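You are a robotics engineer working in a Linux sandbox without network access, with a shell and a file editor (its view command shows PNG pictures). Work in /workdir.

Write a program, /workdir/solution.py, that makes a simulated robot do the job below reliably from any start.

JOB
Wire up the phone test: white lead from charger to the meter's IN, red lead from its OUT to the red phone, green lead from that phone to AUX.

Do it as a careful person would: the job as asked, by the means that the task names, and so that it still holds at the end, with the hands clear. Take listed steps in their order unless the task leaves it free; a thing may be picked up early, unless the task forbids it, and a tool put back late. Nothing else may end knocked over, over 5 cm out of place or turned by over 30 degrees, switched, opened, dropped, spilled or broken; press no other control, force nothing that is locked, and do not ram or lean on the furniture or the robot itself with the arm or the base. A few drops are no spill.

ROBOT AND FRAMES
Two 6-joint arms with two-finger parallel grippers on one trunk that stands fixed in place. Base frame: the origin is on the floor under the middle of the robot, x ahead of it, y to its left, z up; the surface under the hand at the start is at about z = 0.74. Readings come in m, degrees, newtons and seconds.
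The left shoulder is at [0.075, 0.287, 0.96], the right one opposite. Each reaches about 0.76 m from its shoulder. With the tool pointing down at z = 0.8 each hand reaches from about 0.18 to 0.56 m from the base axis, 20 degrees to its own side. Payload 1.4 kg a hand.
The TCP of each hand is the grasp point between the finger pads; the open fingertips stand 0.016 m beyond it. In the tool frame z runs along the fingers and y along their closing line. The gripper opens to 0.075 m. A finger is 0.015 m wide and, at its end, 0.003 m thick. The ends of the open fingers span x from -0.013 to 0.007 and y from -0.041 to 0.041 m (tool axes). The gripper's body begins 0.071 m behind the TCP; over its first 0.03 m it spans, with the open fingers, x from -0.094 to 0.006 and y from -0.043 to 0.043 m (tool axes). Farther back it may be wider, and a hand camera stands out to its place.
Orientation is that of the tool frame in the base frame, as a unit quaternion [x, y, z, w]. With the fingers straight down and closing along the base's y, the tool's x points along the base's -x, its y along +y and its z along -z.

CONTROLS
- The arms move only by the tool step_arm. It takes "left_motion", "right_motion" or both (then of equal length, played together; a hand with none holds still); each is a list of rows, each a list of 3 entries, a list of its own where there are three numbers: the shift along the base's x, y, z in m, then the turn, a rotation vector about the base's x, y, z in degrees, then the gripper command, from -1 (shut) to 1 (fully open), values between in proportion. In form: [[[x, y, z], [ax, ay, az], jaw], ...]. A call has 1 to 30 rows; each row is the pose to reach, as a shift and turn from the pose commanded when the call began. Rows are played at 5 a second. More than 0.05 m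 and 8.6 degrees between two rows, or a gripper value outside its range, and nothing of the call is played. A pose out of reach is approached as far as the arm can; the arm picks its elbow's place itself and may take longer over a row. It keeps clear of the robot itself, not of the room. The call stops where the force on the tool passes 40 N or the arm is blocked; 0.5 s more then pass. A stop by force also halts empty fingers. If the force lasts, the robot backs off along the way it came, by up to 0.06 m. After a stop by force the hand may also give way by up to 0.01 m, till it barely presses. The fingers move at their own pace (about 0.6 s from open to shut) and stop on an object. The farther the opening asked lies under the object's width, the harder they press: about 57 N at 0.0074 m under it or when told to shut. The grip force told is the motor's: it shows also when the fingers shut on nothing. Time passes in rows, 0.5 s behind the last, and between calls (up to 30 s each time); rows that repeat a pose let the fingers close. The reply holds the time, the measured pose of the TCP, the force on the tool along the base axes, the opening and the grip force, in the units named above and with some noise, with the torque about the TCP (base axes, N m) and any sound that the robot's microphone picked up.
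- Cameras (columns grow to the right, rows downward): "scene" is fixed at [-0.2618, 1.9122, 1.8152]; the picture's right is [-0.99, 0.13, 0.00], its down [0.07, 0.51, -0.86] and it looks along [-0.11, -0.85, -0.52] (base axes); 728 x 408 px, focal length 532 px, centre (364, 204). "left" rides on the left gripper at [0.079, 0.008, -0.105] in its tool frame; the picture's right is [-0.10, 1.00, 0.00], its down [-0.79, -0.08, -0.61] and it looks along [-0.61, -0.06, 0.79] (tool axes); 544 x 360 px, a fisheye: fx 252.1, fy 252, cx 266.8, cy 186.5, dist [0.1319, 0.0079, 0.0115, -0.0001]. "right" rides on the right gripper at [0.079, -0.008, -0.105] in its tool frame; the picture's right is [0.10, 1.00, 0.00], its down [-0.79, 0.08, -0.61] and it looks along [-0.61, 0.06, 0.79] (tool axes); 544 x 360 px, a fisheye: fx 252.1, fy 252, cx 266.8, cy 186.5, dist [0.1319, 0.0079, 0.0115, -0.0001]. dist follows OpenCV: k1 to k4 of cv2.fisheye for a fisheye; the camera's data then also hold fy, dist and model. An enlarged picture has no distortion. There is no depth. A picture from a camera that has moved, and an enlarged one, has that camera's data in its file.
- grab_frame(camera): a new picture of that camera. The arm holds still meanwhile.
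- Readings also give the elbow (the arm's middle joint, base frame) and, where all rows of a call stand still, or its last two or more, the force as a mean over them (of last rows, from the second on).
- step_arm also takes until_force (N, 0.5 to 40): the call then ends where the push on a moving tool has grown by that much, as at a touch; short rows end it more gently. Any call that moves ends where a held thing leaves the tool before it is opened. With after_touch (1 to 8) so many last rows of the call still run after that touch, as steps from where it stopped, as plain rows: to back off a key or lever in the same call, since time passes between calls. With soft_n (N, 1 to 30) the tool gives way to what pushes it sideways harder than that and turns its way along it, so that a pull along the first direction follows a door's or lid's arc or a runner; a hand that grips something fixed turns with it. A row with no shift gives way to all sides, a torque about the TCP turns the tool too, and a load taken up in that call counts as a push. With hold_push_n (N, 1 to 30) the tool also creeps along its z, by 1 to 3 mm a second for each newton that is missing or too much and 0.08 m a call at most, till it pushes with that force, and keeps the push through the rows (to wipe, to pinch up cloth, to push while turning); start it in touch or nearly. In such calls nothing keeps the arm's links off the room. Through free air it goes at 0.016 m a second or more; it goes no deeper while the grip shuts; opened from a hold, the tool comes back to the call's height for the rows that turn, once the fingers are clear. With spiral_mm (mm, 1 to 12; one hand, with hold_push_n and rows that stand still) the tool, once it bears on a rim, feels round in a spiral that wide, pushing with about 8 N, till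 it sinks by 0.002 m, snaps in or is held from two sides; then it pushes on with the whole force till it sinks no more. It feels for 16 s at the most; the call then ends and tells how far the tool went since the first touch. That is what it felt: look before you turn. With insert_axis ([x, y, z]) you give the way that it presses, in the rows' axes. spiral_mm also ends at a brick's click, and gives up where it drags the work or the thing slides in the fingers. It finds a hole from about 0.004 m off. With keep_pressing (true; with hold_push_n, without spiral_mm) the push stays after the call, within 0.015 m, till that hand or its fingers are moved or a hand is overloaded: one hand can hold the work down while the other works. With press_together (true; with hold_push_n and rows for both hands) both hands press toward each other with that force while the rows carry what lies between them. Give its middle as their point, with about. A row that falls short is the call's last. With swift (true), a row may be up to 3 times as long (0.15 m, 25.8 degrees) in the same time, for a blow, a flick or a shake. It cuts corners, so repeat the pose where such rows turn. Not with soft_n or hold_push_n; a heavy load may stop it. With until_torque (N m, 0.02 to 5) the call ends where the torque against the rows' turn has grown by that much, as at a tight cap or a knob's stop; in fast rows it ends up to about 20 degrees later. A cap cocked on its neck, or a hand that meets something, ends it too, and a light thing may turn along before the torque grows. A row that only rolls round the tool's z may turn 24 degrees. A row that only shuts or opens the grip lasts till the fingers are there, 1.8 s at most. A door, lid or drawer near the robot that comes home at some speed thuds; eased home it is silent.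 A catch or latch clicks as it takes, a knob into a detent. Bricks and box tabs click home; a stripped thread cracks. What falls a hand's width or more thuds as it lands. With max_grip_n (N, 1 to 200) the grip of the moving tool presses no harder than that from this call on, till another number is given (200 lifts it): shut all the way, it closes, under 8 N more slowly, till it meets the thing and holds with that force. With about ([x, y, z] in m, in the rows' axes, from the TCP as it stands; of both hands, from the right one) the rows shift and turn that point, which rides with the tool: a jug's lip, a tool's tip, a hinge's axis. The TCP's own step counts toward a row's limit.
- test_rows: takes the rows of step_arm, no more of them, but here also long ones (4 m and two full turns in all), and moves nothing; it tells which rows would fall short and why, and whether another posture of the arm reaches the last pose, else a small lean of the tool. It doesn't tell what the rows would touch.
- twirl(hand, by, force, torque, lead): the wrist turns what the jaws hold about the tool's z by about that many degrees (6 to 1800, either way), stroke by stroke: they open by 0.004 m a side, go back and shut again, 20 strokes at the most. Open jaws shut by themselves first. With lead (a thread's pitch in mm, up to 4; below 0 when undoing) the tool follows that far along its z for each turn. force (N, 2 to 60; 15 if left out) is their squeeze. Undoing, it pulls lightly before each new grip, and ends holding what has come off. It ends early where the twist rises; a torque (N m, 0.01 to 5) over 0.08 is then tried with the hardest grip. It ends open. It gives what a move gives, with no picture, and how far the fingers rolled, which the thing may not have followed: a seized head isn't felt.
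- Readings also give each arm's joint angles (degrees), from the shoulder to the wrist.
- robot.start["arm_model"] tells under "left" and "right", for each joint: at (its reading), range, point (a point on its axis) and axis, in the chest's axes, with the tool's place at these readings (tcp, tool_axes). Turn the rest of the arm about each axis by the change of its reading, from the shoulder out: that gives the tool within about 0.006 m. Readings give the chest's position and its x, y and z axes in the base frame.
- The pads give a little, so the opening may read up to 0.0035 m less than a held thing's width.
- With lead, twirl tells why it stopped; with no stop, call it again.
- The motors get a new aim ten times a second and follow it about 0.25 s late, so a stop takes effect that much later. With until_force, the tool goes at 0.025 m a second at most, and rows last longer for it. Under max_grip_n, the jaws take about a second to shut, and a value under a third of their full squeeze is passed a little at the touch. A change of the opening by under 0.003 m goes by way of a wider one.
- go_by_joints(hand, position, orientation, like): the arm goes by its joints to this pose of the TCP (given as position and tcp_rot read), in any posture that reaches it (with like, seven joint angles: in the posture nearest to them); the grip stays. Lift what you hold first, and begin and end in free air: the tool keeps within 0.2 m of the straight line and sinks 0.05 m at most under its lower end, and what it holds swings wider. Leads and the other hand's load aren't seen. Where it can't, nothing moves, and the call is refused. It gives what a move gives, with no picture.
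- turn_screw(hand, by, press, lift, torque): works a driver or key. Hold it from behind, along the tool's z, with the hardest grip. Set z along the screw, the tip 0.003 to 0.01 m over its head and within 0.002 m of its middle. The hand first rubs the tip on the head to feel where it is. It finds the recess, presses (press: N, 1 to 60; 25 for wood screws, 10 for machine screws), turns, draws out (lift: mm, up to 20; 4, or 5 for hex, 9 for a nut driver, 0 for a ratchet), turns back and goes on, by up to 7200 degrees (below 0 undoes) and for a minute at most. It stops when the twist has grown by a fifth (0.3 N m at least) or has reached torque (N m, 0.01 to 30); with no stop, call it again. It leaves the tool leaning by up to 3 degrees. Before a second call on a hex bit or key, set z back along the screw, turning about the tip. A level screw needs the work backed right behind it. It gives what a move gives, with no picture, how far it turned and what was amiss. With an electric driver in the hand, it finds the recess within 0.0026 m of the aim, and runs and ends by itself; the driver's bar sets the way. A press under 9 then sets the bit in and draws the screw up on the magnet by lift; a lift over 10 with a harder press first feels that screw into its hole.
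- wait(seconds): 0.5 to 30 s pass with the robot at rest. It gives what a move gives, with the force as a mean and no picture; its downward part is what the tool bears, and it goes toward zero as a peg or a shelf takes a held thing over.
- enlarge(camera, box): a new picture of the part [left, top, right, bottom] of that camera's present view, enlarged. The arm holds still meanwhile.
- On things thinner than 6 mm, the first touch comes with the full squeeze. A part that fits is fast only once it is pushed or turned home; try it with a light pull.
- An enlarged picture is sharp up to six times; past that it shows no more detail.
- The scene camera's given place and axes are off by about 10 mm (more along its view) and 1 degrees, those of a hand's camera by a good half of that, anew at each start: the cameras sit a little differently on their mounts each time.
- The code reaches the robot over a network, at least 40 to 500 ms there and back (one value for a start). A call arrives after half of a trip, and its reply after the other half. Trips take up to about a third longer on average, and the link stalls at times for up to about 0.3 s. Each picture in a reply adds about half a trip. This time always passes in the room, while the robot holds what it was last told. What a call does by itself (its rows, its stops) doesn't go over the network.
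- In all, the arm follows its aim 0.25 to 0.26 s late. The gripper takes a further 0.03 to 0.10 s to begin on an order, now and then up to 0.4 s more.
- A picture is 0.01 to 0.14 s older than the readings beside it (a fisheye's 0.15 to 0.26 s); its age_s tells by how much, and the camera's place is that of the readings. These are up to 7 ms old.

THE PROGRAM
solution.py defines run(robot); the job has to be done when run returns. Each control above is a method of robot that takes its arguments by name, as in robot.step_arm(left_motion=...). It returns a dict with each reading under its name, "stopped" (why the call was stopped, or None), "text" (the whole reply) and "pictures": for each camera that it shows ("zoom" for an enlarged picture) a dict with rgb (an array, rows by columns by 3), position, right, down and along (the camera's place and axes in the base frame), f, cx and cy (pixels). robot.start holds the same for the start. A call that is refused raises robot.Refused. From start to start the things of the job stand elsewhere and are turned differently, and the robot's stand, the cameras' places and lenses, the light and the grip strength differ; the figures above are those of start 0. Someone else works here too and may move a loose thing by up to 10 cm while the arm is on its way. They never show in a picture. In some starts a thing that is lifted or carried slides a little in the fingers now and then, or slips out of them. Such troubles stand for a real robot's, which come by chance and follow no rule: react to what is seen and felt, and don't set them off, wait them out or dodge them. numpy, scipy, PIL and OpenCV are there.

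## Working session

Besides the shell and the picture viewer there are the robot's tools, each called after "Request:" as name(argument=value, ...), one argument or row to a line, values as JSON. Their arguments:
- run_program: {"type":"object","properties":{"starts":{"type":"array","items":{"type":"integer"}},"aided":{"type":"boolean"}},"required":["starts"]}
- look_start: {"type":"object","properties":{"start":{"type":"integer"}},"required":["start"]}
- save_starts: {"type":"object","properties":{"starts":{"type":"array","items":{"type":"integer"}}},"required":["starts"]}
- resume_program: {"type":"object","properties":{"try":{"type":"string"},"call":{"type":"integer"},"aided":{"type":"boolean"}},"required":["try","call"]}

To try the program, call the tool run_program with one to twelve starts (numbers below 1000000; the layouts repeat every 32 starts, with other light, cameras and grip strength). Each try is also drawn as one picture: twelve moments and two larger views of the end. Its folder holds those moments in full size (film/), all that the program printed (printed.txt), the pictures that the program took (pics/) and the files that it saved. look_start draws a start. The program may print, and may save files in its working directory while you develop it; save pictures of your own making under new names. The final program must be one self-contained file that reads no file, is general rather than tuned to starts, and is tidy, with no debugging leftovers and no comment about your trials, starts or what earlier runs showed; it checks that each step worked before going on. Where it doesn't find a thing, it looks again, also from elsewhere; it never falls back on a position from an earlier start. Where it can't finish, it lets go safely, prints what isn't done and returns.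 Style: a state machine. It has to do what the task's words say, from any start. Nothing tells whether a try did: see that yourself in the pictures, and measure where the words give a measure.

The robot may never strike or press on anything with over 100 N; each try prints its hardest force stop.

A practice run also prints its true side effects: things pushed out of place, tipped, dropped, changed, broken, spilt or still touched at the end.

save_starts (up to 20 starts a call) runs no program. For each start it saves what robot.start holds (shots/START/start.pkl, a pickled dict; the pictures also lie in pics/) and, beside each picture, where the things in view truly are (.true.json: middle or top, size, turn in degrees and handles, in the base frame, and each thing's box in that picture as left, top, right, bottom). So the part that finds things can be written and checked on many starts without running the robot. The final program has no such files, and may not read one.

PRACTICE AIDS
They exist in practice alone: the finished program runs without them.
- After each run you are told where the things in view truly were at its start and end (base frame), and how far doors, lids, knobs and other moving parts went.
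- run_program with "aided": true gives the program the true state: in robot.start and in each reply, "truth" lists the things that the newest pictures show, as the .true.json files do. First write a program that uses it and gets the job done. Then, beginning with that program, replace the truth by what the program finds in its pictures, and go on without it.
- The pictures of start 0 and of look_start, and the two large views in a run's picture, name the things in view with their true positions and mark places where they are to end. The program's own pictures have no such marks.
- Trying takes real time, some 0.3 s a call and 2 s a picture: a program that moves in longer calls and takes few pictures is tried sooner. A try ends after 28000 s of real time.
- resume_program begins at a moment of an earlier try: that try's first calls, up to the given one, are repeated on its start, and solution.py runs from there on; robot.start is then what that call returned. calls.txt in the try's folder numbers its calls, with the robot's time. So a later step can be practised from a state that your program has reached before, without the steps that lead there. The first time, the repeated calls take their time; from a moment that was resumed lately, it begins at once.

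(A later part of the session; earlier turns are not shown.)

View /workdir/runs/026_start74/film.png

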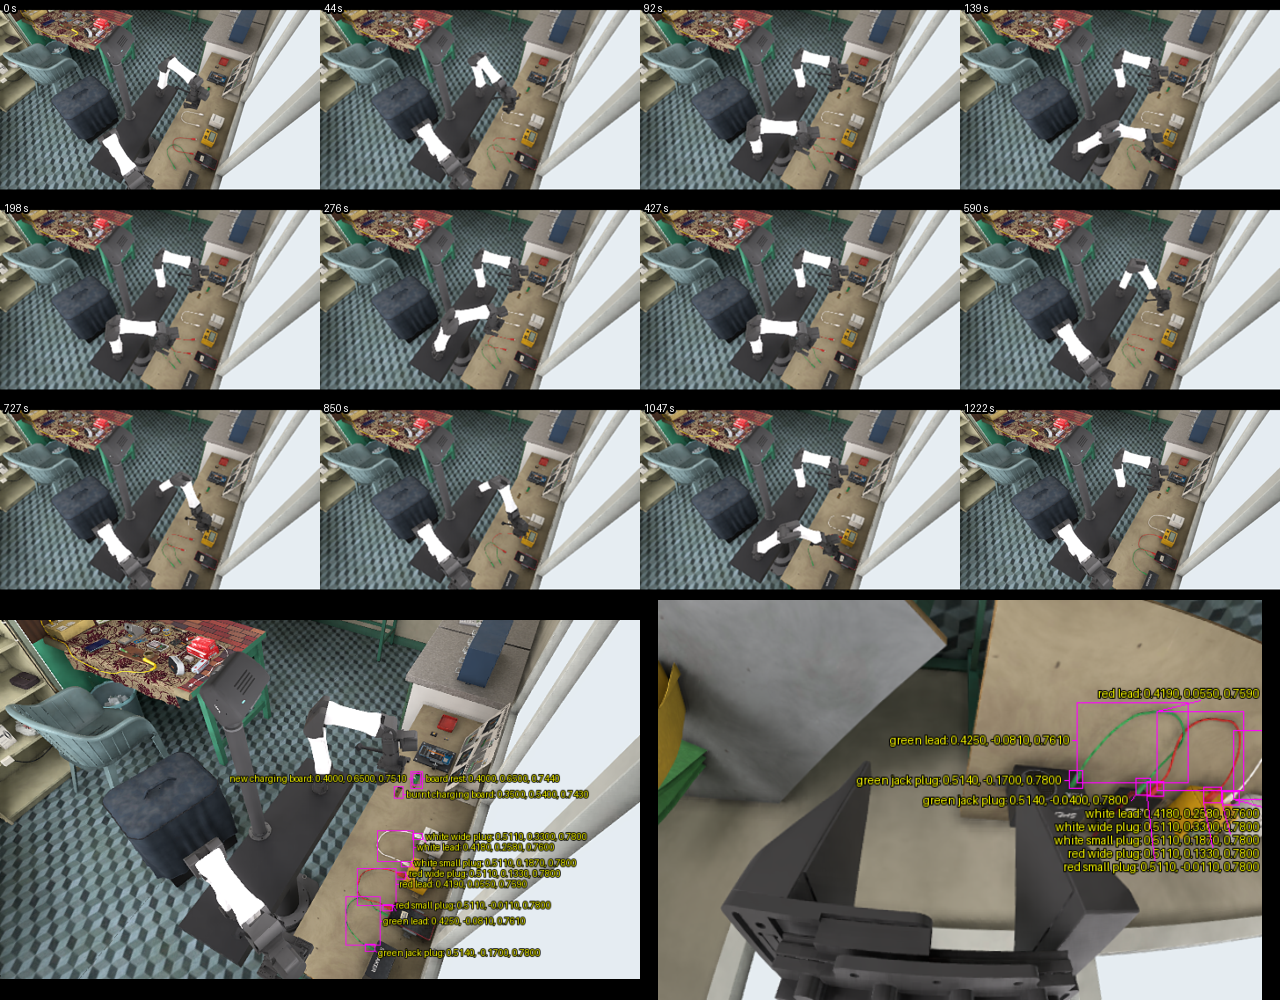

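```bash
cd /workdir && ls && cat build.sh && cat strip.py && wc -l src/*.py
```

```text
ba0.py
ba1.pkl
ba1.py
ba2.pkl
ba2.py
ba3.pkl
ba3.py
ba4.pkl
ba4.py
ba5.pkl
ba5.py
ba6.pkl
ba6.py
ba7.pkl
ba7.py
build.sh
cal_fit.py
ck.py
dev.py
dev_rec.py
ed.py
em.py
em2.py
final.py
ft.py
gen_models.py
harvest.py
hys.py
hys2.py
keep_023.py
keep_024.py
keep_026.py
kin.py
lay.py
lay.sh
lf.sh
lg.sh
lib0.py
m1.py
mont.py
pics
pk.py
pp.py
q.py
rd.py
replay.py
runs
sc.py
scales.pkl
scales_set.py
shots
solution.py
src
src_026
src_old1
src_old2
src_old3
start0
strip.py
survey.pkl
t1.py
t2.py
t_all.py
t_end.py
t_held.py
t_ly.py
t_mask.py
t_seat.py
t_survey.py
t_trk.py
t_w.py
tools.py
tv.py
view
x_cal.py
x_deck.py
x_hys.py
x_ins.py
x_lay.py
x_look.py
x_probe.py
x_q.py
x_run.py
x_side.py
x_trouble.py
#!/bin/bash
cd /workdir; cat src/[a-g]_*.py "$@" dev_rec.py > solution.py
"""strip.py: write final.py from src without log()/dbg() lines"""
import glob,re,ast
src=''.join(open(f).read() for f in sorted(glob.glob('src/[a-g]_*.py')))
out=[l for l in src.split('\n') if not re.match(r'\s*(log|dbg)\(',l)]
s='\n'.join(out).replace(' as setback:',':')
ast.parse(s); open('final.py','w').write(s)
print(len(out),'lines; over 120:')
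for i,l in enumerate(out):
    if len(l)>120: print(i+1,len(l),l.strip()[:60])
  128 src/a_geom.py
  169 src/b_fit.py
   55 src/c_print.py
  189 src/d_things.py
  202 src/e_hand.py
  245 src/f_see.py
  664 src/g_job.py
 1652 total
```

```bash
cd /workdir && cat src/g_job.py
```

```text
# ---------------------------------------------------------------- ways to take hold

CARRY_Z = TABLE_Z + 0.07


class Grip:
    """A way to hold a lead: the tool's pose in the plug's frame, with the fingers' heels on the bench.
    The tilt is in degrees and the slack of the opening in millimetres."""

    def __init__(self, spot, tilt, width, slack, plugs_in=False, draws_out=False):
        self.spot, self.width, self.opening = spot, width, width + slack * MM
        self.plugs_in, self.draws_out, self.on_cord = plugs_in, draws_out, width == CORD_WIDTH
        self.squeeze = CORD_WIDTH - 1.8 * MM if self.on_cord else 0
        toe = max(0, -11 * MM * np.sin(tilt * DEG))
        self.tool = spot @ shift(-6 * MM, 0, toe) @ stance((0, 0, 0), 0, tilt * DEG) @ pose(-HEEL)

    def has_room(self, view, plug):
        """Whether the bench is bare where the fingers come down and close."""
        near, far = self.width / 2 + 2 * MM, self.opening / 2 + 4 * MM
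        return all(view.littered(plug @ self.spot, (-9 * MM, 7 * MM), across, view.fields) < 6
                   for across in ((near, far), (-far, -near)))

    def fits(self, width):
        """Whether the shut fingers stand as far apart as this hold should leave them."""
        return width < CORD_WIDTH + MM if self.on_cord else -2.5 * MM < width - self.width < 0


def body_spot(shape):
    return shift(10 * MM - shape.length, 0, -shape.height / 2)


def plugging_grips(shape):
    """Grips on a plug's body that lean back far enough to plug it in."""
    return [Grip(body_spot(shape), tilt, shape.width, slack, True) for slack in (15, 9) for tilt in (33, 40, 29)]


def moving_grips(shape):
    """Grips on a plug's body that only serve to lay it elsewhere."""
    return [Grip(body_spot(shape) @ turn(yaw), tilt, shape.width, slack)
            for slack in (15, 9) for yaw in (0, np.pi) for tilt in (27, 15, 2, -10)]


def cord_grips(shape, cord, draws_out=False):
    """Grips at places on the cord, for a plug that cannot be reached or must be drawn out from under another lead."""
    return [Grip(place @ shift(z=-shape.height / 2) @ turn(yaw), tilt, CORD_WIDTH, 13, draws_out=draws_out)
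            for tilts in ((15, 2, -10), (25, 35)) for place in cord for yaw in (0, np.pi) for tilt in tilts]


# ---------------------------------------------------------------- the state machine

MAX_ROUNDS, MAX_LAYING_ROUNDS, MAX_LAYING_MOVES, MAX_INSPECTIONS, MAX_SETBACKS = 10, 4, 3, 4, 25
SURVEY_VIEWS = [(y, 0.91) for y in (-0.19, 0.01, 0.21, -0.35, 0.37)] + [(y, 0.89) for y in np.arange(-0.45, 0.5, 0.09)]
DEVICE_VIEWS = ((0, 0.91), (-0.02, 0.92), (0.02, 0.9))
BENCH_VIEWS = ((0.30, 0, 0.96, 10), (0.36, -0.06, 0.93, 14), (0.29, 0.1, 0.93, 0), (0.29, -0.18, 0.93, 2),
               (0.38, 0.06, 0.92, 14), (0.31, 0.24, 0.95, 8))
PUSH_FORCES = (5, 9, 13, 16, 19, 22, 25, 28, 31)
AIM_OFFSETS = np.array([(0, 0, 0), (0, 0, 0), (0, 0, 0.9), (0, 0, -0.9), (0, 0.9, 0), (0, -0.9, 0)]) * MM


class Job:
    """Each state is a method that does one step, checks it, and returns the next state.

    First every plug that lies awkwardly is laid at its berth, so that no lead ends tangled with another:
        choose -> seek -> review -> approach -> descend -> grasp -> lay_down
    Then the plugs are put in, in the order of LINKS, and at last inspected:
        choose -> seek -> plan -> approach -> descend -> grasp -> measure -> align -> push -> release
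    """

    def __init__(self, robot):
        self.robot, self.bench = robot, Bench()
        self.hands = [Hand(robot, side) for side in ("left", "right")]
        self.hand = self.hands[1]
        self.failures = (Setback, robot.Refused, ValueError, cv2.error)
        self.link = self.plug = self.grip = self.held = self.view = None
        self.last_seen, self.hindrances, self.moves, self.queue = {}, {}, [], LINKS[::-1]
        self.rounds = self.pushes = self.inspections = self.setbacks = 0
        self.laying, self.by_cord, self.tangled = True, False, False

    def run(self):
        state = self.calibrate
        while state is not None:
            log(state.__name__.upper())
            try:
                state = state()
            except self.failures as setback:
                log("SETBACK", type(setback).__name__, setback)
                state = self.recover

    # ------------------------------------------------------------ states: finding things

    def calibrate(self):
        """Find where each camera truly sits on its hand."""
        for hand in self.hands:
            self.use(hand)
            for x, y in ((0.31, 0.17), (0.29, 0.08), (0.33, 0.26)):
                hand.go(stance((x, hand.sign * y, 0.89)), rest=3, opening=FULL_OPENING)
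                if find_mount(hand):
                    break
            log(" mount", pv(inverse(hand.told_mount) @ hand.mount))
        return self.survey

    def survey(self):
        """Go along the bench till all devices are found."""
        devices = self.bench.devices
        for y, z in SURVEY_VIEWS:
            for name, seen in self.look_for([name for name in LOOKS if name not in devices], y, z).items():
                devices[name] = upright(self.hand.camera @ seen, SOCKET_Z)
            if len(devices) == len(LOOKS):
                return self.relate
        print("Not found:", ", ".join(name for name in LOOKS if name not in devices))
        return self.finish

    def relate(self):
        """See each two neighbouring devices from one place, which ties them better than the arms' readings do."""
        bench, sightings = self.bench, []
        row = sorted(bench.devices, key=bench.middle, reverse=True)
        devices = {row[0]: bench.devices[row[0]]}
        for first, second in zip(row, row[1:]):
            for aside, z in DEVICE_VIEWS:
                seen = self.look_for((first, second), (bench.middle(first) + bench.middle(second)) / 2 + aside, z)
                if len(seen) == 2:
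                    break
            for name in {first, second} - set(seen):
                seen[name] = inverse(self.hand.camera) @ bench.devices[name]
            camera = devices[first] @ inverse(seen[first])
            devices[second] = upright(camera @ seen[second], SOCKET_Z)
            sightings.append((camera[:3, 3], self.hand.camera[:3, 3]))
        frame = level_match(*zip(*sightings))
        bench.devices = {name: frame @ place for name, place in devices.items()}
        log(" devices", *[pv(self.bench.devices[name])[:4] for name in LOOKS], pv(frame)[:4])
        return self.choose

    def take_bearings(self):
        """Anchor a hand whose readings may be far off, by a wide search for a device on its side."""
        hand = self.hand
        hand.lost = False
        for name, (aside, z) in product(self.bench.nearest(0.15 * hand.sign)[:2], DEVICE_VIEWS):
            y = self.bench.middle(name) + aside
            seen = self.look_for([name], y, z) if self.nearer_hand(y) is hand else {}
            if seen:
                hand.anchor(seen[name], self.bench.devices[name])
                break
        return self.seek

    def seek(self):
        """Look for the plug on the bench, first round where it should be, then farther off and with the other hand."""
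        hand, link = self.hand, self.link
        if hand.lost:
            return self.take_bearings
        self.rounds += 1
        if self.laying and self.rounds > MAX_LAYING_ROUNDS:
            self.hindrances[link] = np.inf
            return self.choose
        if self.rounds > MAX_ROUNDS:
            return self.finish
        twins = link.shape is link.partner.shape and link.partner not in self.bench.plugged
        middle = self.last_seen.get(link, self.bench.berth(link))[1, 3] - 0.04 * link.side * twins
        for x, aside, z, tilt in BENCH_VIEWS:
            y = np.clip(middle + aside, -0.45, 0.45)
            view = stance((x, y, z), 0, tilt * DEG)
            if y * hand.sign < -0.2 or not hand.readings(view):
                continue
            self.look_down(view)
            plugs = (confirm_plug(hand, link, guess) for guess in self.view.plugs(link))
            found = list(islice((plug for plug in plugs if plug is not None), 1 + twins))
            if len(found) > (twins and self.rounds < 3):
                self.plug = self.last_seen[link] = max(found, key=lambda plug: plug[1, 3] * link.side)
                self.view.erase(carry(self.plug, np.r_[link.shape.body, link.shape.metal]))
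                log(" FOUND", LINKS.index(link), pv(self.plug)[[0, 1, 3]], pv(inverse(self.socket) @ self.plug)[:2])
                return self.review if self.laying else self.plan
        self.use(self.other_hand)
        return self.seek

    # ------------------------------------------------------------ states: deciding

    def choose(self):
        """Take up a plug not judged since things were last moved, else the one that is easiest to lay ready;
        when no more can be laid ready, the first connection that is still open."""
        self.link = min(self.queue, key=lambda link: self.hindrances.get(link, -1))
        self.laying = self.laying and self.hindrances.get(self.link) != np.inf
        self.queue = [link for link in self.queue if link is not self.link] + [self.link]
        if not self.laying:
            if len(self.bench.plugged) == len(LINKS):
                return self.inspect
            self.link = next(link for link in LINKS if link not in self.bench.plugged)
        self.rounds, self.by_cord = 0, False
        self.use(self.socket_hand)
        log("LAY" if self.laying else "LINK", LINKS.index(self.link), self.link.name)
        return self.seek

    def review(self):
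        """Leave a plug that lies ready. Move one that does not, but if that is hindered, weigh the others first."""
        link, view, berth = self.link, self.view, self.bench.berth(self.link)
        placed = self.at_berth()
        self.tangled = view.overlap(link, view.course(link, self.plug), 11 * MM).sum() > 15
        if (placed and not self.tangled) or self.moves.count(link) >= MAX_LAYING_MOVES:
            log(" ready", placed and not self.tangled)
            self.hindrances[link] = np.inf
            return self.choose
        hindrance = self.pick_grip()
        if self.grip is None:
            self.use(self.other_hand)
            return self.seek
        taken = view.littered(berth, (-0.1, 0.015), (-0.025, 0.025), link.other_colours) > 40
        partner = self.last_seen.get(link.partner, shift(y=-0.12 * link.side) @ self.plug)
        crossing = (berth[1, 3] - partner[1, 3]) * link.side < 0.07
        hindrance += taken + 2 * crossing + 6 * placed + 2 * self.moves.count(link)
        log(" review", hindrance, "taken", taken, "crossing", crossing, "cord", self.grip.on_cord, "placed", placed, "tangled", self.tangled)
        if hindrance <= self.hindrances.get(link, 0):
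            return self.approach
        self.hindrances[link] = hindrance + (link in self.hindrances)
        return self.choose

    def plan(self):
        """Choose a grip to plug in with; failing that, one with which to move the plug to its berth."""
        self.pick_grip()
        if self.grip is not None:
            return self.approach
        self.by_cord = False
        self.use(self.other_hand)
        return self.seek

    # ------------------------------------------------------------ states: picking up and laying down

    def approach(self):
        """Come down on the plug in stages, and see at each that it is still there and just where it lies."""
        hand, grip = self.hand, self.grip
        log(" grip", grip.plugs_in, grip.opening * 1e3, pv(grip.spot)[[0, 1, 3]], pv(grip.tool)[4])
        self.by_cord = False
        hand.go(*(shift(z=z) @ self.plug @ grip.tool for z in (0.1, 0.07)), opening=grip.opening + 0.025, rest=3)
        if not self.spot_plug(0.03) and not (grip.on_cord and self.rounds > 1):
            return self.withdraw
        hand.go(*(shift(z=z) @ self.plug @ grip.tool for z in (0.06, 0.015)), opening=grip.opening, step=0.012, rest=3)
        if not self.spot_plug(0.008) and not grip.on_cord:
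            return self.withdraw
        return self.descend

    def descend(self):
        """Lower the fingers till they rest lightly on the bench."""
        hand, goal = self.hand, self.plug @ self.grip.tool
        for _ in range(24):
            miss = difference(hand.place, goal)
            height = -miss[2]
            would_catch = np.linalg.norm(miss[:2]) > 1.5 * MM and 7 * MM < height < 13 * MM
            step = 0.6 * miss
            step[2] = 0 if would_catch else -np.clip(0.4 * height, 0.8 * MM, 3 * MM)
            hand.nudge(step, rest=2)
            log("  down", difference(goal, hand.place)[:3] * 1e3, hand.force)
            if hand.force[2] > (5.5 if height < 6 * MM else 9) or height < -4 * MM:
                break
        log(" TABLE", self.link.shape.name, difference(goal, hand.place)[:3] * 1e3, hand.force)
        if hand.place[2, 3] - goal[2, 3] > 10 * MM:
            self.by_cord = not self.grip.on_cord
            return self.withdraw
        if hand.force[2] > 10:
            hand.nudge(to_vector(shift(z=MM)))
        return self.grasp

    def grasp(self):
        """Shut the fingers, and draw what they hold clear of the devices."""
        hand, grip = self.hand, self.grip
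        hand.grip(grip.squeeze)
        log(" width", hand.width * 1e3)
        if not grip.fits(hand.width):
            self.by_cord = hand.width > CORD_WIDTH and not grip.on_cord
            hand.grip(grip.opening)
            return self.withdraw
        self.held, self.pushes = inverse(grip.tool), 0
        plugging = grip.plugs_in and not self.laying
        away = np.array([-np.clip(self.plug[0, 3] + 0.045 - self.bench.front(self.plug[1, 3]), 0, 0.15), 0, 0])
        if grip.draws_out:
            chord = self.plug[:3, :3] @ grip.spot[:3, 3] * (1, 1, 0)
            away += unit(chord) * min(np.linalg.norm(chord), 0.1)
        for part in np.linspace(1, 0, 6):
            drawn = pose(part * away + (0, 0, 0.006 if grip.draws_out else 0.014)) @ hand.place
            if self.is_free(drawn, grip.width) and hand.readings(drawn):
                break
        raised = pose(part * away + (0, 0, CARRY_Z - TABLE_Z if plugging else self.lift)) @ hand.place
        hand.go(shift(z=0.006 if grip.draws_out else 0.01) @ hand.place, drawn, raised, step=0.012)
        self.check_hold()
        return self.measure if plugging else self.lay_down

    def lay_down(self):
        """Lay the plug on a bare spot as near its berth as may be, pointing at the devices.
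        A swing beyond that spot brings the trailing cord along, and off another lead."""
        hand, link = self.hand, self.link
        height = self.bench.berth(link)[2, 3]
        place = upright(hand.place @ self.held, height)
        for spot, part in product(self.laying_spots(), (1,) if self.grip.on_cord else (0, 0.35, 0.7, 1)):
            goal = shift(z=3 * MM) @ spot @ turn(part * angles(inverse(spot) @ place)[0]) @ inverse(self.held)
< truncated lines 293-345 >
...     break
        self.check_hold()
        self.creep(1.0 * MM, 0.8 * MM)
        log(" touch", pv(self.tip), self.hand.force)
        return self.push

    def push(self):
        """Push harder and harder till the plug snaps home; if it does not, draw it back for another try."""
        hand, axis = self.hand, self.socket[:3, 0]
        base, start = hand.aim, hand.read[:3, 3]

        def press(force):
            lead = np.clip((hand.read[:3, 3] - start) @ axis, 0, 0.03)
            spring = hand.spring((self.socket @ self.tip)[:3, 3], axis * force)
            hand.drive([moved(pose(axis * lead) @ base, spring)], step=0.004)
            log("  press", force, lead * 1e3, pv(self.tip), hand.force, hand.heard)

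        hand.heard = ""
        for force in PUSH_FORCES:
            press(force)
            if "snap" in hand.heard:
                break
            if force > 15:
                self.sight(8 * MM)
                log(" under", force, pv(self.tip))
                if self.tip[0, 3] < 1.5 * MM:
                    break
        for eased in (force / 2, 0, -3, 0):
            press(eased)
        self.sight(8 * MM)
        self.check_hold()
        log(" PUSHED", LINKS.index(self.link), force, hand.heard, pv(self.tip), self.link.shape.reach * 1e3)
        if "snap" in hand.heard and self.tip[0, 3] > self.link.shape.reach - 6 * MM:
            return self.release
        for force in (-4, -8, -12, -16):
            if self.tip[0, 3] > -3 * MM:
                press(force)
        hand.go(self.poised(-0.04), step=0.008)
        self.pushes += 1
        return self.measure if self.pushes < len(AIM_OFFSETS) else self.lay_down

    def release(self):
        """Let go of the seated plug and draw the fingers off it."""
        self.bench.plugged.append(self.link)
        self.let_go(self.link.shape.width + 9 * MM)
        self.hand.go(pose((-0.008, 0, 0.02)) @ self.hand.place, step=0.008, rest=0)
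        self.rise()
        return self.choose

    def inspect(self):
        """Look at every socket once more; a plug that has come loose or out is done again."""
        self.inspections += 1
        for link in LINKS:
            self.link, errors = link, []
            hand = self.use(self.socket_hand)
            for aside in (-0.015, 0.025):
                view = stance(carry(self.socket, (-0.09, aside, 0.085)), 0, 24 * DEG)
                hand.go(view, rest=3, opening=FULL_OPENING)
                self.sight(0.025)
                errors.append(seat_error(hand, self.sight(4 * MM), link, self.socket))
                if errors[-1] < 3 * MM:
                    break
            else:
                log(" OUT", self.link.name, errors)
                self.bench.plugged.remove(link)
                if self.inspections >= MAX_INSPECTIONS:
                    return self.finish
                return self.regrip if min(errors) < np.inf else self.choose
        return self.finish

    def regrip(self):
        """Take hold of a plug that hangs loose in its socket."""
        hand, shape = self.hand, self.link.shape
        self.grip, self.pushes, self.rounds = Grip(body_spot(shape), 33, shape.width, 10, True), 0, 0
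        goal = self.socket @ shift(-2 * MM) @ self.grip.tool
        for z in (0.05, 0.018):
            hand.go(shift(z=z) @ goal, step=0.012, rest=3, opening=self.grip.opening)
            self.sight(0.015)
        for _ in range(12):
            miss = difference(hand.place, goal)
            if np.linalg.norm(miss[:3]) < 1.5 * MM:
                break
            miss[2] = max(miss[2], -6 * MM)
            hand.nudge(0.6 * miss)
        hand.grip(0)
        self.held = inverse(self.grip.tool)
        self.check_hold()
        return self.push

    # ------------------------------------------------------------ states: getting out of the way

    def withdraw(self):
        self.rise()
        return self.seek

    def recover(self):
        """After a setback: put down what the fingers hold, rise, and begin the step anew."""
        hand = self.hand
        hand.lost, self.setbacks = True, self.setbacks + 1
        with suppress(*self.failures):
            hand.go(pose((-0.012, 0, 0.006)) @ hand.place, step=0.006)
        if self.held is not None and hand.width > CORD_WIDTH:
            x, y = hand.place[:2, 3]
            with suppress(*self.failures):
                hand.go(pose((min(x, self.bench.front(y) - 0.1), y, TABLE_Z + 0.022), hand.place[:3, :3]), step=0.01)
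        with suppress(*self.failures):
            self.let_go(max(hand.opening, 0.025))
        with suppress(*self.failures):
            self.rise()
        if self.setbacks >= MAX_SETBACKS:
            return self.finish
        if self.link is None:
            return self.calibrate
        return self.choose if self.link in self.bench.plugged else self.seek

    def finish(self):
        """Take both hands clear of the bench, and tell how things stand."""
        for hand in self.hands:
            try:
                self.park(hand)
            except self.failures:
                print(f"The {hand.side} hand could not be parked.")
        undone = [link.name for link in LINKS if link not in self.bench.plugged]
        print("Not done: " + "; ".join(undone) if undone else "All three leads are plugged in.")

    # ------------------------------------------------------------ helpers: the hands

    @property
    def socket(self):
        return self.bench.socket(self.link)

    @property
    def socket_hand(self):
        return self.nearer_hand(self.socket[1, 3])

    @property
    def other_hand(self):
        return self.hands[self.hand is self.hands[0]]

    def nearer_hand(self, y):
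        return self.hands[int(y < 0)]

    def use(self, hand):
        """Make way for a hand by parking the other."""
        if hand is not self.hand:
            self.park(self.hand)
            self.hand = hand
        return hand

    @staticmethod
    def park(hand):
        above = shift(z=max(0, 0.9 - hand.place[2, 3])) @ hand.place
        hand.go(above, stance((0.30, hand.sign * 0.38, 1.0), 0, 15 * DEG), step=0.04, rest=1)

    def rise(self):
        hand = self.hand
        hand.go(shift(z=max(0, 0.87 - hand.place[2, 3])) @ hand.place, step=0.02, rest=0)

    def let_go(self, opening):
        self.held = None
        self.hand.grip(opening)

    def check_hold(self):
        if not self.grip.fits(self.hand.width):
            raise Setback("the plug has left the fingers")

    # ------------------------------------------------------------ helpers: grips and places

    @property
    def lift(self):
        """How high a lead is raised to move it over the bench."""
        return 0.012 if self.grip.on_cord else CARRY_Z - TABLE_Z if self.bench.plugged else 0.03

    def is_free(self, tool, opening, to_come=()):
        """Whether the gripper has room at a pose."""
        return self.bench.clear(carry(tool, hand_points(opening)), 7 * MM, to_come)

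    def at_berth(self):
        """Whether the plug lies where it can be picked up when its turn comes."""
        link, shape = self.link, self.link.shape
        along, half = (-shape.length - 5 * MM, shape.reach), shape.width / 2 + 10 * MM
        return (self.view.littered(self.plug, along, (-half, half), link.other_colours) < 10
                and link.berth[0] < (inverse(self.socket) @ self.plug)[1, 3] < link.berth[2]
                and self.first_grip(plugging_grips(shape), to_come=link.earlier) is not None)

    def laying_spots(self):
        """Places round the plug's berth; those that are near it and bare come first."""
        link, berth = self.link, self.bench.berth(self.link)

        def cost(spot):
            aside = (inverse(self.socket) @ spot)[1, 3]
            litter = self.view.littered(spot, (-0.04, 0.015), (-0.024, 0.024), link.other_colours)
            outside = not link.berth[0] + 0.012 < aside < link.berth[2] - 0.012
            return np.linalg.norm(spot[:2, 3] - berth[:2, 3]) + min(litter * 0.5 * MM, 0.05) + 0.1 * outside

        grid = product(np.arange(-0.03, 0.065, 0.015), np.arange(-0.15, 0.155, 0.01))
        return sorted((berth @ shift(x, y) for x, y in grid), key=cost)

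    def pick_grip(self):
        """Pick the best grip on the lead, if there is any; gives how much speaks against it.
        A plug whose cord runs under another lead must not be carried over that lead, or the two would be hooked."""
        link, shape, view = self.link, self.link.shape, self.view
        course = view.course(link, self.plug)
        dbg("top", view, course, self.plug)
        pin = max(np.flatnonzero(view.overlap(link, course, MM) > 1), default=0)
        pivot = course[min(pin, len(course) - 1)]
        hooks = pin and view.sweeps_over(link, pivot[:3, 3], self.plug[:3, 3], self.bench.berth(link)[:3, 3])
        cord = [inverse(self.plug) @ place for place in course[:22 if link.partner in self.bench.plugged else None]]
        tried = 8 + 3 * (self.rounds // 3)
        on_cord = cord_grips(shape, cord[tried:] + cord[8:tried])
        on_plug = [] if self.by_cord else plugging_grips(shape) * (self.hand is self.socket_hand) + moving_grips(shape)
        beyond = cord_grips(shape, cord[max(pin + 4, 8):], draws_out=True) if hooks else []
        risk = 9 if hooks else 3 if pin else 0
        log("  pin", pin, hooks)
        for hindrance, grips, careful in ((5, beyond, True), (risk, on_plug, True), (risk + 2, on_cord, True),
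                                          (risk + 4, on_plug + on_cord, False)):
            self.grip = self.first_grip(grips, careful)
            if self.grip is not None:
                return hindrance
        return np.inf

    def first_grip(self, grips, careful=True, to_come=()):
        """The first grip that the arm can take without touching anything; a careful one also needs a bare bench."""
        for grip in grips:
            goal = self.plug @ grip.tool
            if ((not careful or grip.has_room(self.view, self.plug)) and self.is_free(goal, grip.opening, to_come)
                    and self.hand.readings(shift(z=0.1) @ goal, goal)):
                return grip
        return None

    # ------------------------------------------------------------ helpers: looking

    def look_for(self, names, y, z):
        """Look at the row of devices from one place; gives the poses, in the camera's frame, of those that show."""
        hand = self.use(self.nearer_hand(y))
        hand.go(stance((0.35, y, z), 0, 35 * DEG), rest=3, opening=FULL_OPENING)
        wide = hand.look((0.51, y, SOCKET_Z), 0.6)
        seen = {name: find_device(hand, wide, LOOKS[name], self.hidden) for name in names}
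        return {name: place for name, place in seen.items() if place is not None}

    def look_down(self, view):
        """Anchor the hand on a device that shows from a pose, and map the leads on the bench below it."""
        hand, y = self.hand, view[1, 3]
        hand.go(view, rest=3, opening=FULL_OPENING)
        for name in self.bench.nearest(y)[:2]:
            if track_device(hand, LOOKS[name], self.bench.devices[name], 0.04, self.hidden) is not None:
                break
        self.view = TopView(hand, hand.look(carry(hand.camera, (0, 0, 1)), 0.7), (0.4, y), 0.23, self.bench.bodies())

    def spot_plug(self, radius):
        """See the lying plug again from close by, and anchor the hand on it."""
        hand, link = self.hand, self.link
        middle = carry(self.plug, (-link.shape.length / 2, 0, 0))
        picture = hand.look(middle, (radius + 0.022) / np.linalg.norm(middle - hand.camera[:3, 3]))
        fit = fit_lying_plug(hand, picture, link, self.plug, radius)
        if fit.share < 0.65 or fit.count < 20:
            return False
        log("  spot", pv(inverse(self.plug) @ fit.place)[:4])
        known = pose(self.plug[:3, 3], fit.place[:3, :3])
        hand.anchor(inverse(picture.place) @ fit.place, known)
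        self.plug = upright(known, known[2, 3])
        return True

    def hidden(self, points):
        """Which points of the camera's frame lie behind the fingers, the held plug or a seated one."""
        hand, camera = self.hand, inverse(self.hand.camera)
        plugs = [(link.shape, camera @ self.bench.socket(link)) for link in self.bench.plugged]
        if self.held is not None:
            plugs.append((self.link.shape, inverse(hand.mount) @ self.held))
        return np.any([hand.hides(points)] + [covers(part, place, points, 0.005) for shape, place in plugs
                                              for part in (shape.body, shape.sleeve, shape.cord)], axis=0)

    def sight(self, radius):
        """Anchor the hand on the device that it is working at; gives the picture."""
        name = self.link.device
        for widened in (radius, radius + 0.02):
            picture = track_device(self.hand, LOOKS[name], self.bench.devices[name], widened, self.hidden)
            if picture is not None:
                return picture
        raise Setback(f"the {name} does not show where it should")

    # ------------------------------------------------------------ helpers: aiming

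    @property
    def tip(self):
        """The held plug's tip in the socket's frame."""
        return inverse(self.socket) @ self.hand.place @ self.held @ shift(self.link.shape.reach)

    def poised(self, depth):
        """The tool's pose with the plug square to the socket and its tip on the line of sight to it."""
        tip = self.held @ shift(self.link.shape.reach)
        camera = (inverse(tip) @ self.hand.mount)[:3, 3]
        return self.socket @ pose(camera * depth / camera[0] + AIM_OFFSETS[self.pushes]) @ inverse(tip)

    def miss(self):
        """How deep the tip is, and how far off the line of sight."""
        depth = self.tip[0, 3]
        wanted = inverse(self.socket) @ self.poised(depth) @ self.held @ shift(self.link.shape.reach)
        return depth, np.linalg.norm(wanted[:3, 3] - self.tip[:3, 3])

    def creep(self, goal, tolerance):
        """Work the tip forward to a depth in steps small enough for the joints' friction, or till it is held up."""
        depths = []
        for _ in range(16):
            depth, off = self.miss()
            left = goal - depth
            if left < 1 * MM and off < tolerance:
                return
            step = 0.6 * difference(self.hand.place, self.poised(min(depth, goal + 1.5 * MM)))
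            if left >= 1 * MM and off < tolerance + 0.4 * max(0, -depth - 2.5 * MM):
                depths.append(depth)
                if depth > -1.6 * MM and len(depths) > 3 and depth - depths[-4] < 0.5 * MM:
                    return
                step += difference(self.poised(depth), self.poised(depth + np.clip(0.4 * left, 1 * MM, 3 * MM)))
            self.hand.nudge(step)
            log("   creep", np.array(self.miss()) * 1e3, pv(self.tip), self.hand.force)


def run(robot):
    Job(robot).run()
```

```bash
cd /workdir && cat lf.sh lg.sh; ls runs | tail -14; grep -n "SETBACK" -B25 -A12 runs/026_start78/printed.txt | cut -c1-200
```

```text
#!/bin/bash
awk -v a=${2:-0} -v b=${3:-99999} '$1>=a && $1<=b' runs/$1/log.txt | sed -E 's/ +/ /g; s/\[ /[/g; s/ \]/]/g' | cut -c1-170
#!/bin/bash
# lg.sh run [from to]: brief log
awk -v a=${2:-0} -v b=${3:-99999} '$1>=a && $1<=b' runs/$1/log.txt | grep -vE '^[0-9]+   |^[0-9]+ [A-Z_]+$|aligned' | sed -E 's/ +/ /g; s/\[ /[/g; s/ \]/]/g' | cut -c1-150
025_start39
025_start43
026_start41
026_start64
026_start65
026_start69
026_start72
026_start74
026_start78
026_start79
026_start82
026_start86
026_start91
026_start93
```

```bash
cd /workdir && sed -n 285,350p src/g_job.py; cat src/e_hand.py
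```

```text
    def lay_down(self):
        """Lay the plug on a bare spot as near its berth as may be, pointing at the devices.
        A swing beyond that spot brings the trailing cord along, and off another lead."""
        hand, link = self.hand, self.link
        height = self.bench.berth(link)[2, 3]
        place = upright(hand.place @ self.held, height)
        for spot, part in product(self.laying_spots(), (1,) if self.grip.on_cord else (0, 0.35, 0.7, 1)):
            goal = shift(z=3 * MM) @ spot @ turn(part * angles(inverse(spot) @ place)[0]) @ inverse(self.held)
            above = pose((0.012 * (not self.grip.on_cord), 0, self.lift)) @ goal
            if self.is_free(goal, self.grip.opening) and hand.readings(above, goal):
                beyond = 0.4 * (spot[1, 3] - place[1, 3]) - 0.05 * link.side * self.tangled
                swing = shift(y=np.clip(beyond, -0.05, 0.05) * self.laying) @ above
                hand.go(*([swing, above] if hand.readings(swing) else [above]), step=0.015, rest=1)
                place = upright(goal @ self.held, height)
                break
        log(" lay", pv(place)[[0, 1, 3]], pv(inverse(self.socket) @ place)[:2])
        hand.go(shift(z=3 * MM) @ place @ inverse(self.held), step=0.006)
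        self.last_seen[link] = place
        self.let_go(self.grip.opening)
        self.rise()
        if not self.laying:
            self.use(self.socket_hand)
            return self.seek
        self.moves.append(link)
        low, high = sorted((place[1, 3], self.plug[1, 3]))
        self.hindrances = {other: hindrance for other, hindrance in self.hindrances.items()
                           if other in self.last_seen and not low - 0.25 < self.last_seen[other][1, 3] < high + 0.25}
        return self.choose

    # ------------------------------------------------------------ states: plugging in

    def measure(self):
        """Bring the plug before its socket and see, against the bare bench, how it sits in the fingers."""
        hand = self.hand
        for aside in (0, -0.025, 0.025):
            place = self.socket @ shift(-0.1, aside, CARRY_Z - SOCKET_Z) @ turn(pitch=22 * DEG)
            hand.go(place @ inverse(self.held), step=0.02, rest=3)
            self.check_hold()
            fit = fit_held_plug(hand, self.link, self.held)
            log(" held", fit.share, fit.count, pv(self.grip.tool @ fit.place), hand.width * 1e3)
            if fit.share > 0.75 and fit.count > 15:
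                self.held = fit.place
                slid = self.grip.tool @ fit.place
                sunk = -carry(slid, (-0.6 * self.link.shape.length, 0, 0))[2]
                firm = abs(angles(slid)[1]) < 10 * DEG and sunk < 5 * MM
                seated = carry(self.socket @ inverse(self.held), hand_points(hand.width))
                return self.align if firm and self.bench.clear(seated, 0) else self.lay_down
        return self.lay_down

    def align(self):
        """Bring the plug's tip to the socket along the camera's line of sight, where depth errors do no harm."""
        for depth, radius in ((-0.045, 0.025), (-0.016, 0.008)):
            self.hand.go(self.poised(depth), step=0.015, rest=3)
            self.sight(radius)
        for depth, tolerance in ((-7 * MM, 1.5 * MM), (-3 * MM, 0.8 * MM)):
            for _ in range(3):
                self.creep(depth, tolerance)
                self.sight(3 * MM)
                log(" aligned", np.array(self.miss()) * 1e3, pv(self.tip))
                if self.miss()[1] < tolerance + 0.7 * MM:
                    break
        self.check_hold()
        self.creep(1.0 * MM, 0.8 * MM)
        log(" touch", pv(self.tip), self.hand.force)
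        return self.push



# ---------------------------------------------------------------- the hands

JOINTS = [0, 1, 3, 4, 5, 6]
JOINT_STIFFNESS = np.array([338.0, 250.0, 250.0, 13.0, 15.0, 13.0])
JOINT_DOUBT = np.array([0.4, 0.4, 0.4, 3.0, 3.0, 3.0]) * DEG
FULL_OPENING = 0.075
FINGERS_DOWN = pose(rotation=np.diag([-1.0, 1.0, -1.0]))
HEEL = np.array([7.0, 0.0, 16.0]) * MM
FINGER_TIP = ((16, -3.9, 7, 2.7), (14, -5.6, 7, 3.2), (-9, -25.5, 6.5, 7.4))
FINGER_ROOT = ((-9, -25.5, 6.5, 7.4), (-40, -63, 6.5, 22), (-62, -90, 6.5, 28))
PALM = block((-94, -48, -90), (6.5, 48, -60))
CAMERA_CASE = block((58, -30, -147), (118, 30, -87), 29)


class Setback(Exception):
    """A step did not go as it should."""


def finger(side, opening, sections):
    """Corners of a piece of a finger, from (z, front x, back x, thickness) in the tool's frame."""
    return np.array([(x, side * (opening / MM / 2 + y), z) for z, front, back, thick in sections
                     for x, y in ((front, 0), (back - 0.5, 0), (back, thick), ((front + back) / 2, thick))]) * MM


def gripper(opening):
    """The convex pieces of the gripper."""
    return [finger(side, opening, part) for side in (-1, 1) for part in (FINGER_TIP, FINGER_ROOT)] + [PALM]


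def hand_points(opening):
    """Points all over the gripper and its camera, in the tool's frame."""
    parts = np.linspace(0, 0.5, 6)[:, None, None, None]
    clouds = [(piece + parts * (piece[:, None] - piece)).reshape(-1, 3) for piece in gripper(opening)]
    return np.concatenate(clouds + [CAMERA_CASE])


def stance(position, yaw=0.0, tilt=0.0):
    """A tool pose with the fingers tilted forward from straight down."""
    return pose(position) @ turn(yaw, -tilt) @ FINGERS_DOWN


def between(start, end, part):
    swing = Rotation.from_matrix(end[:3, :3] @ start[:3, :3].T).as_rotvec()
    return pose(start[:3, 3] + part * (end[:3, 3] - start[:3, 3]),
                Rotation.from_rotvec(part * swing).as_matrix() @ start[:3, :3])


def difference(start, end):
    """Shift and rotation vector, in the base's axes, that lead from one pose to another."""
    return np.r_[end[:3, 3] - start[:3, 3], Rotation.from_matrix(end[:3, :3] @ start[:3, :3].T).as_rotvec()]


def moved(place, step):
    """A pose after a shift and a turn about its own origin, in the base's axes."""
    return pose(place[:3, 3] + step[:3], Rotation.from_rotvec(step[3:]).as_matrix() @ place[:3, :3])


class Arm:
    """The kinematics of one arm."""

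    def __init__(self, start, side):
        model = start["arm_model"][side]
        chest = pose(start["chest position"], np.array(start["chest axes"]).T)
        self.at = np.radians(model["at"])[JOINTS]
        self.limits = np.radians(model["range"])[JOINTS]
        self.points = carry(chest, model["point"])[JOINTS]
        self.axes = unit(np.array(model["axis"])[JOINTS] @ chest[:3, :3].T)
        self.tool = chest @ pose(model["tcp"], Rotation.from_matrix(np.array(model["tool_axes"]).T).as_matrix())

    def forward(self, joints):
        """The tool's pose and the Jacobian."""
        chain, points, axes = np.eye(4), [], []
        for point, axis, angle in zip(self.points, self.axes, joints - self.at):
            points.append(carry(chain, point))
            axes.append(chain[:3, :3] @ axis)
            chain = chain @ pose(point, Rotation.from_rotvec(axis * angle).as_matrix()) @ pose(-point)
        tool = chain @ self.tool
        return tool, np.c_[np.cross(axes, tool[:3, 3] - np.array(points)), axes].T

    def solve(self, goal, joints):
        """Joint angles for a pose, near the given ones; None if it is out of reach."""
        for _ in range(30):
            tool, jacobian = self.forward(joints)
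            miss = difference(tool, goal)
            if np.abs(miss).max() < 1e-4:
                inside = (joints > self.limits[:, 0] + 2 * DEG) & (joints < self.limits[:, 1] - 2 * DEG)
                return joints if inside.all() else None
            step = np.linalg.solve(jacobian.T @ jacobian + 1e-4 * np.eye(6), jacobian.T @ miss)
            joints = joints + step / max(1.0, np.abs(step).max() / 0.4)
        return None


class Hand:
    """One arm with its gripper and camera. Poses are true ones: the readings with their known error taken out."""

    def __init__(self, robot, side):
        self.robot, self.side, self.arm = robot, side, Arm(robot.start, side)
        self.sign = 1 if side == "left" else -1
        self.heard, self.offsets, self.bias, self.lost = "", np.zeros(6), np.zeros(6), True
        self.note(robot.start)
        self.aim, self.opening = self.read, FULL_OPENING
        self.lens = Picture(robot.start["pictures"][side])
        self.mount = self.told_mount = inverse(self.read) @ self.lens.told

    def note(self, reply):
        self.read = pose(reply[self.side + "_position"], Rotation.from_quat(reply[self.side + "_tcp_rot"]).as_matrix())
        self.joints = np.radians(reply[self.side + "_joint angles"])[JOINTS]
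        self.error = self.error_at(self.joints)
        self.width = reply[self.side + "_width"]
        self.force = np.array(reply.get(self.side + "_mean force", reply[self.side + "_ft_force"]))
        self.heard += str(reply.get("heard", ""))

    @property
    def place(self):
        return moved(self.read, self.error)

    @property
    def camera(self):
        return self.place @ self.mount

    def error_at(self, joints):
        """The shift and turn from the tool's reading to its true pose."""
        return self.arm.forward(joints)[1] @ self.offsets + self.bias

    def readings(self, *goals):
        """What the arm will read at each of these poses; None if it cannot go through them."""
        joints, readings = self.joints, []
        for goal in goals:
            joints = self.arm.solve(moved(goal, -self.error_at(joints)), joints)
            if joints is None:
                return None
            readings.append(moved(goal, -self.error_at(joints)))
        return readings

    def drive(self, aims, step=0.03, rest=2, opening=None):
        """Lead the motors' aim through poses, by rows no longer than step."""
        self.opening = self.opening if opening is None else opening
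        path = [self.aim]
        for aim in aims:
            start, change = path[-1], difference(path[-1], aim)
            count = int(max(np.linalg.norm(change[:3]) / step, np.linalg.norm(change[3:]) / (7 * DEG))) + 1
            path += [between(start, aim, (k + 1) / count) for k in range(count)]
        path = path[1:] + path[-1:] * rest
        for first in range(0, len(path), 30):
            changes = [difference(self.aim, aim) for aim in path[first:first + 30]]
            rows = [[change[:3].tolist(), np.degrees(change[3:]).tolist(), 2 * self.opening / FULL_OPENING - 1]
                    for change in changes]
            reply = self.robot.step_arm(**{self.side + "_motion": rows})
            self.note(reply)
            if reply["stopped"] or "out of reach" in reply["text"]:
                self.aim = self.read
                raise Setback(reply["stopped"] or "a pose is out of reach")
            self.aim = path[first + len(rows) - 1]

    def go(self, *goals, **options):
        """Move through poses by what the readings lack of them, which also takes up the joints' sag."""
        self.aim = self.read
        self.drive(self.readings(*goals) or [moved(goal, -self.error) for goal in goals], **options)

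    def nudge(self, step, rest=1):
        """Move the motors' aim on by a shift and a turn in the base's axes."""
        self.drive([moved(self.aim, step)], rest=rest)

    def grip(self, opening):
        self.drive([], rest=4, opening=opening)

    def spring(self, point, force):
        """The change of aim with which the soft joints press at a point with a force, and the tool does not turn."""
        tool, jacobian = self.arm.forward(self.joints)
        wrench = np.r_[force, np.cross(point - self.place[:3, 3], force)]
        return difference(tool, self.arm.forward(self.joints + jacobian.T @ wrench / JOINT_STIFFNESS)[0])

    def anchor(self, seen, known):
        """Correct the readings so that a thing seen from the camera lies at its known pose.
        What the joints' offsets can explain is laid on them, so that it carries over to other postures."""
        error = difference(self.read, known @ inverse(seen) @ inverse(self.mount))
        log("  error", error[:3] * 1e3, error[3:] / DEG)
        if np.any(np.abs(error) > spread(0.05, 13 * DEG)):
            self.error, self.offsets, self.bias = np.zeros((3, 6))
            raise Setback("what the camera sees does not agree with the readings")
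        jacobian = self.arm.forward(self.joints)[1]
        doubt = jacobian * JOINT_DOUBT ** 2
        self.offsets = doubt.T @ np.linalg.solve(doubt @ jacobian.T + np.diag(spread(8 * MM, 0.7 * DEG) ** 2), error)
        self.error, self.bias = error, error - jacobian @ self.offsets

    def look(self, point, radius):
        """An enlarged picture round a point of the base frame; radius is an angle."""
        middle = self.lens.pixels(carry(inverse(self.camera), point))
        half = np.clip(radius * self.lens.focal[0], 45, 170)
        middle = np.clip(middle, half, [self.lens.width - half, self.lens.height - half])
        reply = self.robot.enlarge(camera=self.side, box=[int(v) for v in (*(middle - half), *(middle + half))])
        self.heard += str(reply.get("heard", ""))
        picture = Picture(reply["pictures"]["zoom"])
        self.read = picture.told @ inverse(self.told_mount)
        picture.place = self.camera
        return picture

    def hides(self, points, margin=0.006):
        """Which points of the camera's frame lie behind the fingers or the gripper's body."""
        return np.any([covers(piece, inverse(self.mount), points, margin) for piece in gripper(self.width)], axis=0)
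```

```bash
cd /workdir && ls runs/026_start78; ./lf.sh 026_start78 318 345; grep -n "^32[5-9]\b" runs/026_start78/calls.txt | cut -c1-400
```

```text
calls.txt
film
film.png
log.txt
pics
printed.txt
rec.pkl
solution.py
318 creep [0.4 0.7] [0.4 -0.6 0.1 0.1 -0. -0.4] [-3.1 -2.8 0.2]
318 touch [0.4 -0.6 0.1 0.1 -0. -0.4] [-3.1 -2.8 0.2]
318 PUSH
319 press 5 0.0 [2.9 -1.4 0.9 -0.3 -0.3 -0.] [-3.9 0.3 -1.5] 
320 press 9 2.51 [5.6 -1.3 1.8 -0.3 -0.4 0.1] [-10.2 -2.7 -2.5] 
321 press 13 5.21 [8.1 -1.3 3. -0.4 -0.5 0.1] [-14.5 -3.4 -6.] 
322 press 16 7.71 [11.5 -1.1 3.1 -0.6 -0.8 0.3] [-14.6 -3.2 -5.8] 
323 device 0.96 578 [5.9 -0.9 3.4 -0.6 -0.9 0.3]
323 error [-3.3 -1.9 -3.2] [-3.8 0.9 1.7]
323 under 16 [6.5 -0.3 0.1 -0.1 0.1 0.1]
324 press 19 11.37 [9.9 -0.7 0.9 -0.2 -0.2 0.1] [-17.9 -1.7 -5.7] 
325 device 0.99 574 [0.7 -0.3 1. -0.1 -0.2 0.]
325 error [-3.9 -1.6 -4.2] [-3.8 1.1 1.8]
325 under 19 [8.8 -0.3 0.2 0. 0. 0.2]
326 press 22 14.24 [10.4 -0.8 0.3 -0.2 0.6 -0.1] [-23.2 -2.5 -4.3] 
327 device 0.99 575 [1.2 -0.5 0.5 -0.2 -0.2 0.]
327 error [-4.9 -1.1 -4.6] [-3.8 1.3 2.]
327 under 22 [8.8 -0.2 0.2 0.1 0.8 0.]
328 SETBACK Setback stopped in row 6 (right hand): the arm was blocked; the commanded pose is now the measured one
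328 RECOVER
332 SEEK
332 TAKE_BEARINGS
334 wide 0.55 [471.8 -207.6 768.9 2.4 2.5 -1.5]
335 close 1.0 601 [465.9 -206.9 773.1 0.6 1.5 -0.2]
335 error [-0.3 -1.8 -1.3] [-3.2 0.3 0.6]
335 SEEK
337 device 1.0 704 [-0.3 0.2 0.1 -0.2 -0.1 0.4]
337 error [2.8 -1.5 -0.3] [-2.9 -0.5 2.]
338 guess 0.94 [386. -202. 744.] -20.0
338 guess 0.92 [393. -71. 744.] 0.0
339 plug 0.53 40 [413.7 -213. 717.8 -15.7 0.6 0.2]
340 plug 1.0 83 [407.2 -72.5 743.5 -5.2 0.5 -0.2]
340 FOUND 2 [406.5 -72.5 -5.2] [-71.4 -6.3]
340 PLAN
340 pin 0 0
340 APPROACH
340 grip True 31.0 [-18. 0. 0.] 33.0
342 plug 1.0 159 [406.3 -69.9 745. -5.1 0.6 0.1]
342 spot [-0.4 2.6 0.5 0.]
342 error [2.6 -4.3 -0.6] [-3.6 -0.3 1.1]
344 plug 0.98 145 [405.7 -72.5 744.6 -5.3 0.1 0.]
344 spot [-0.8 -0. 0.1 -0.1]
344 error [3.4 -4.4 -0.7] [-3.6 -0.3 1.1]
344 DESCEND
345 down [1.4 -0.7 11.7] [-0.2 -0.3 1.9]
325:325 560.2 s enlarge
326:326 563.7 s step_arm
327:327 564.0 s enlarge
328:328 567.2 s step_arm
329:329 569.0 s step_arm
```

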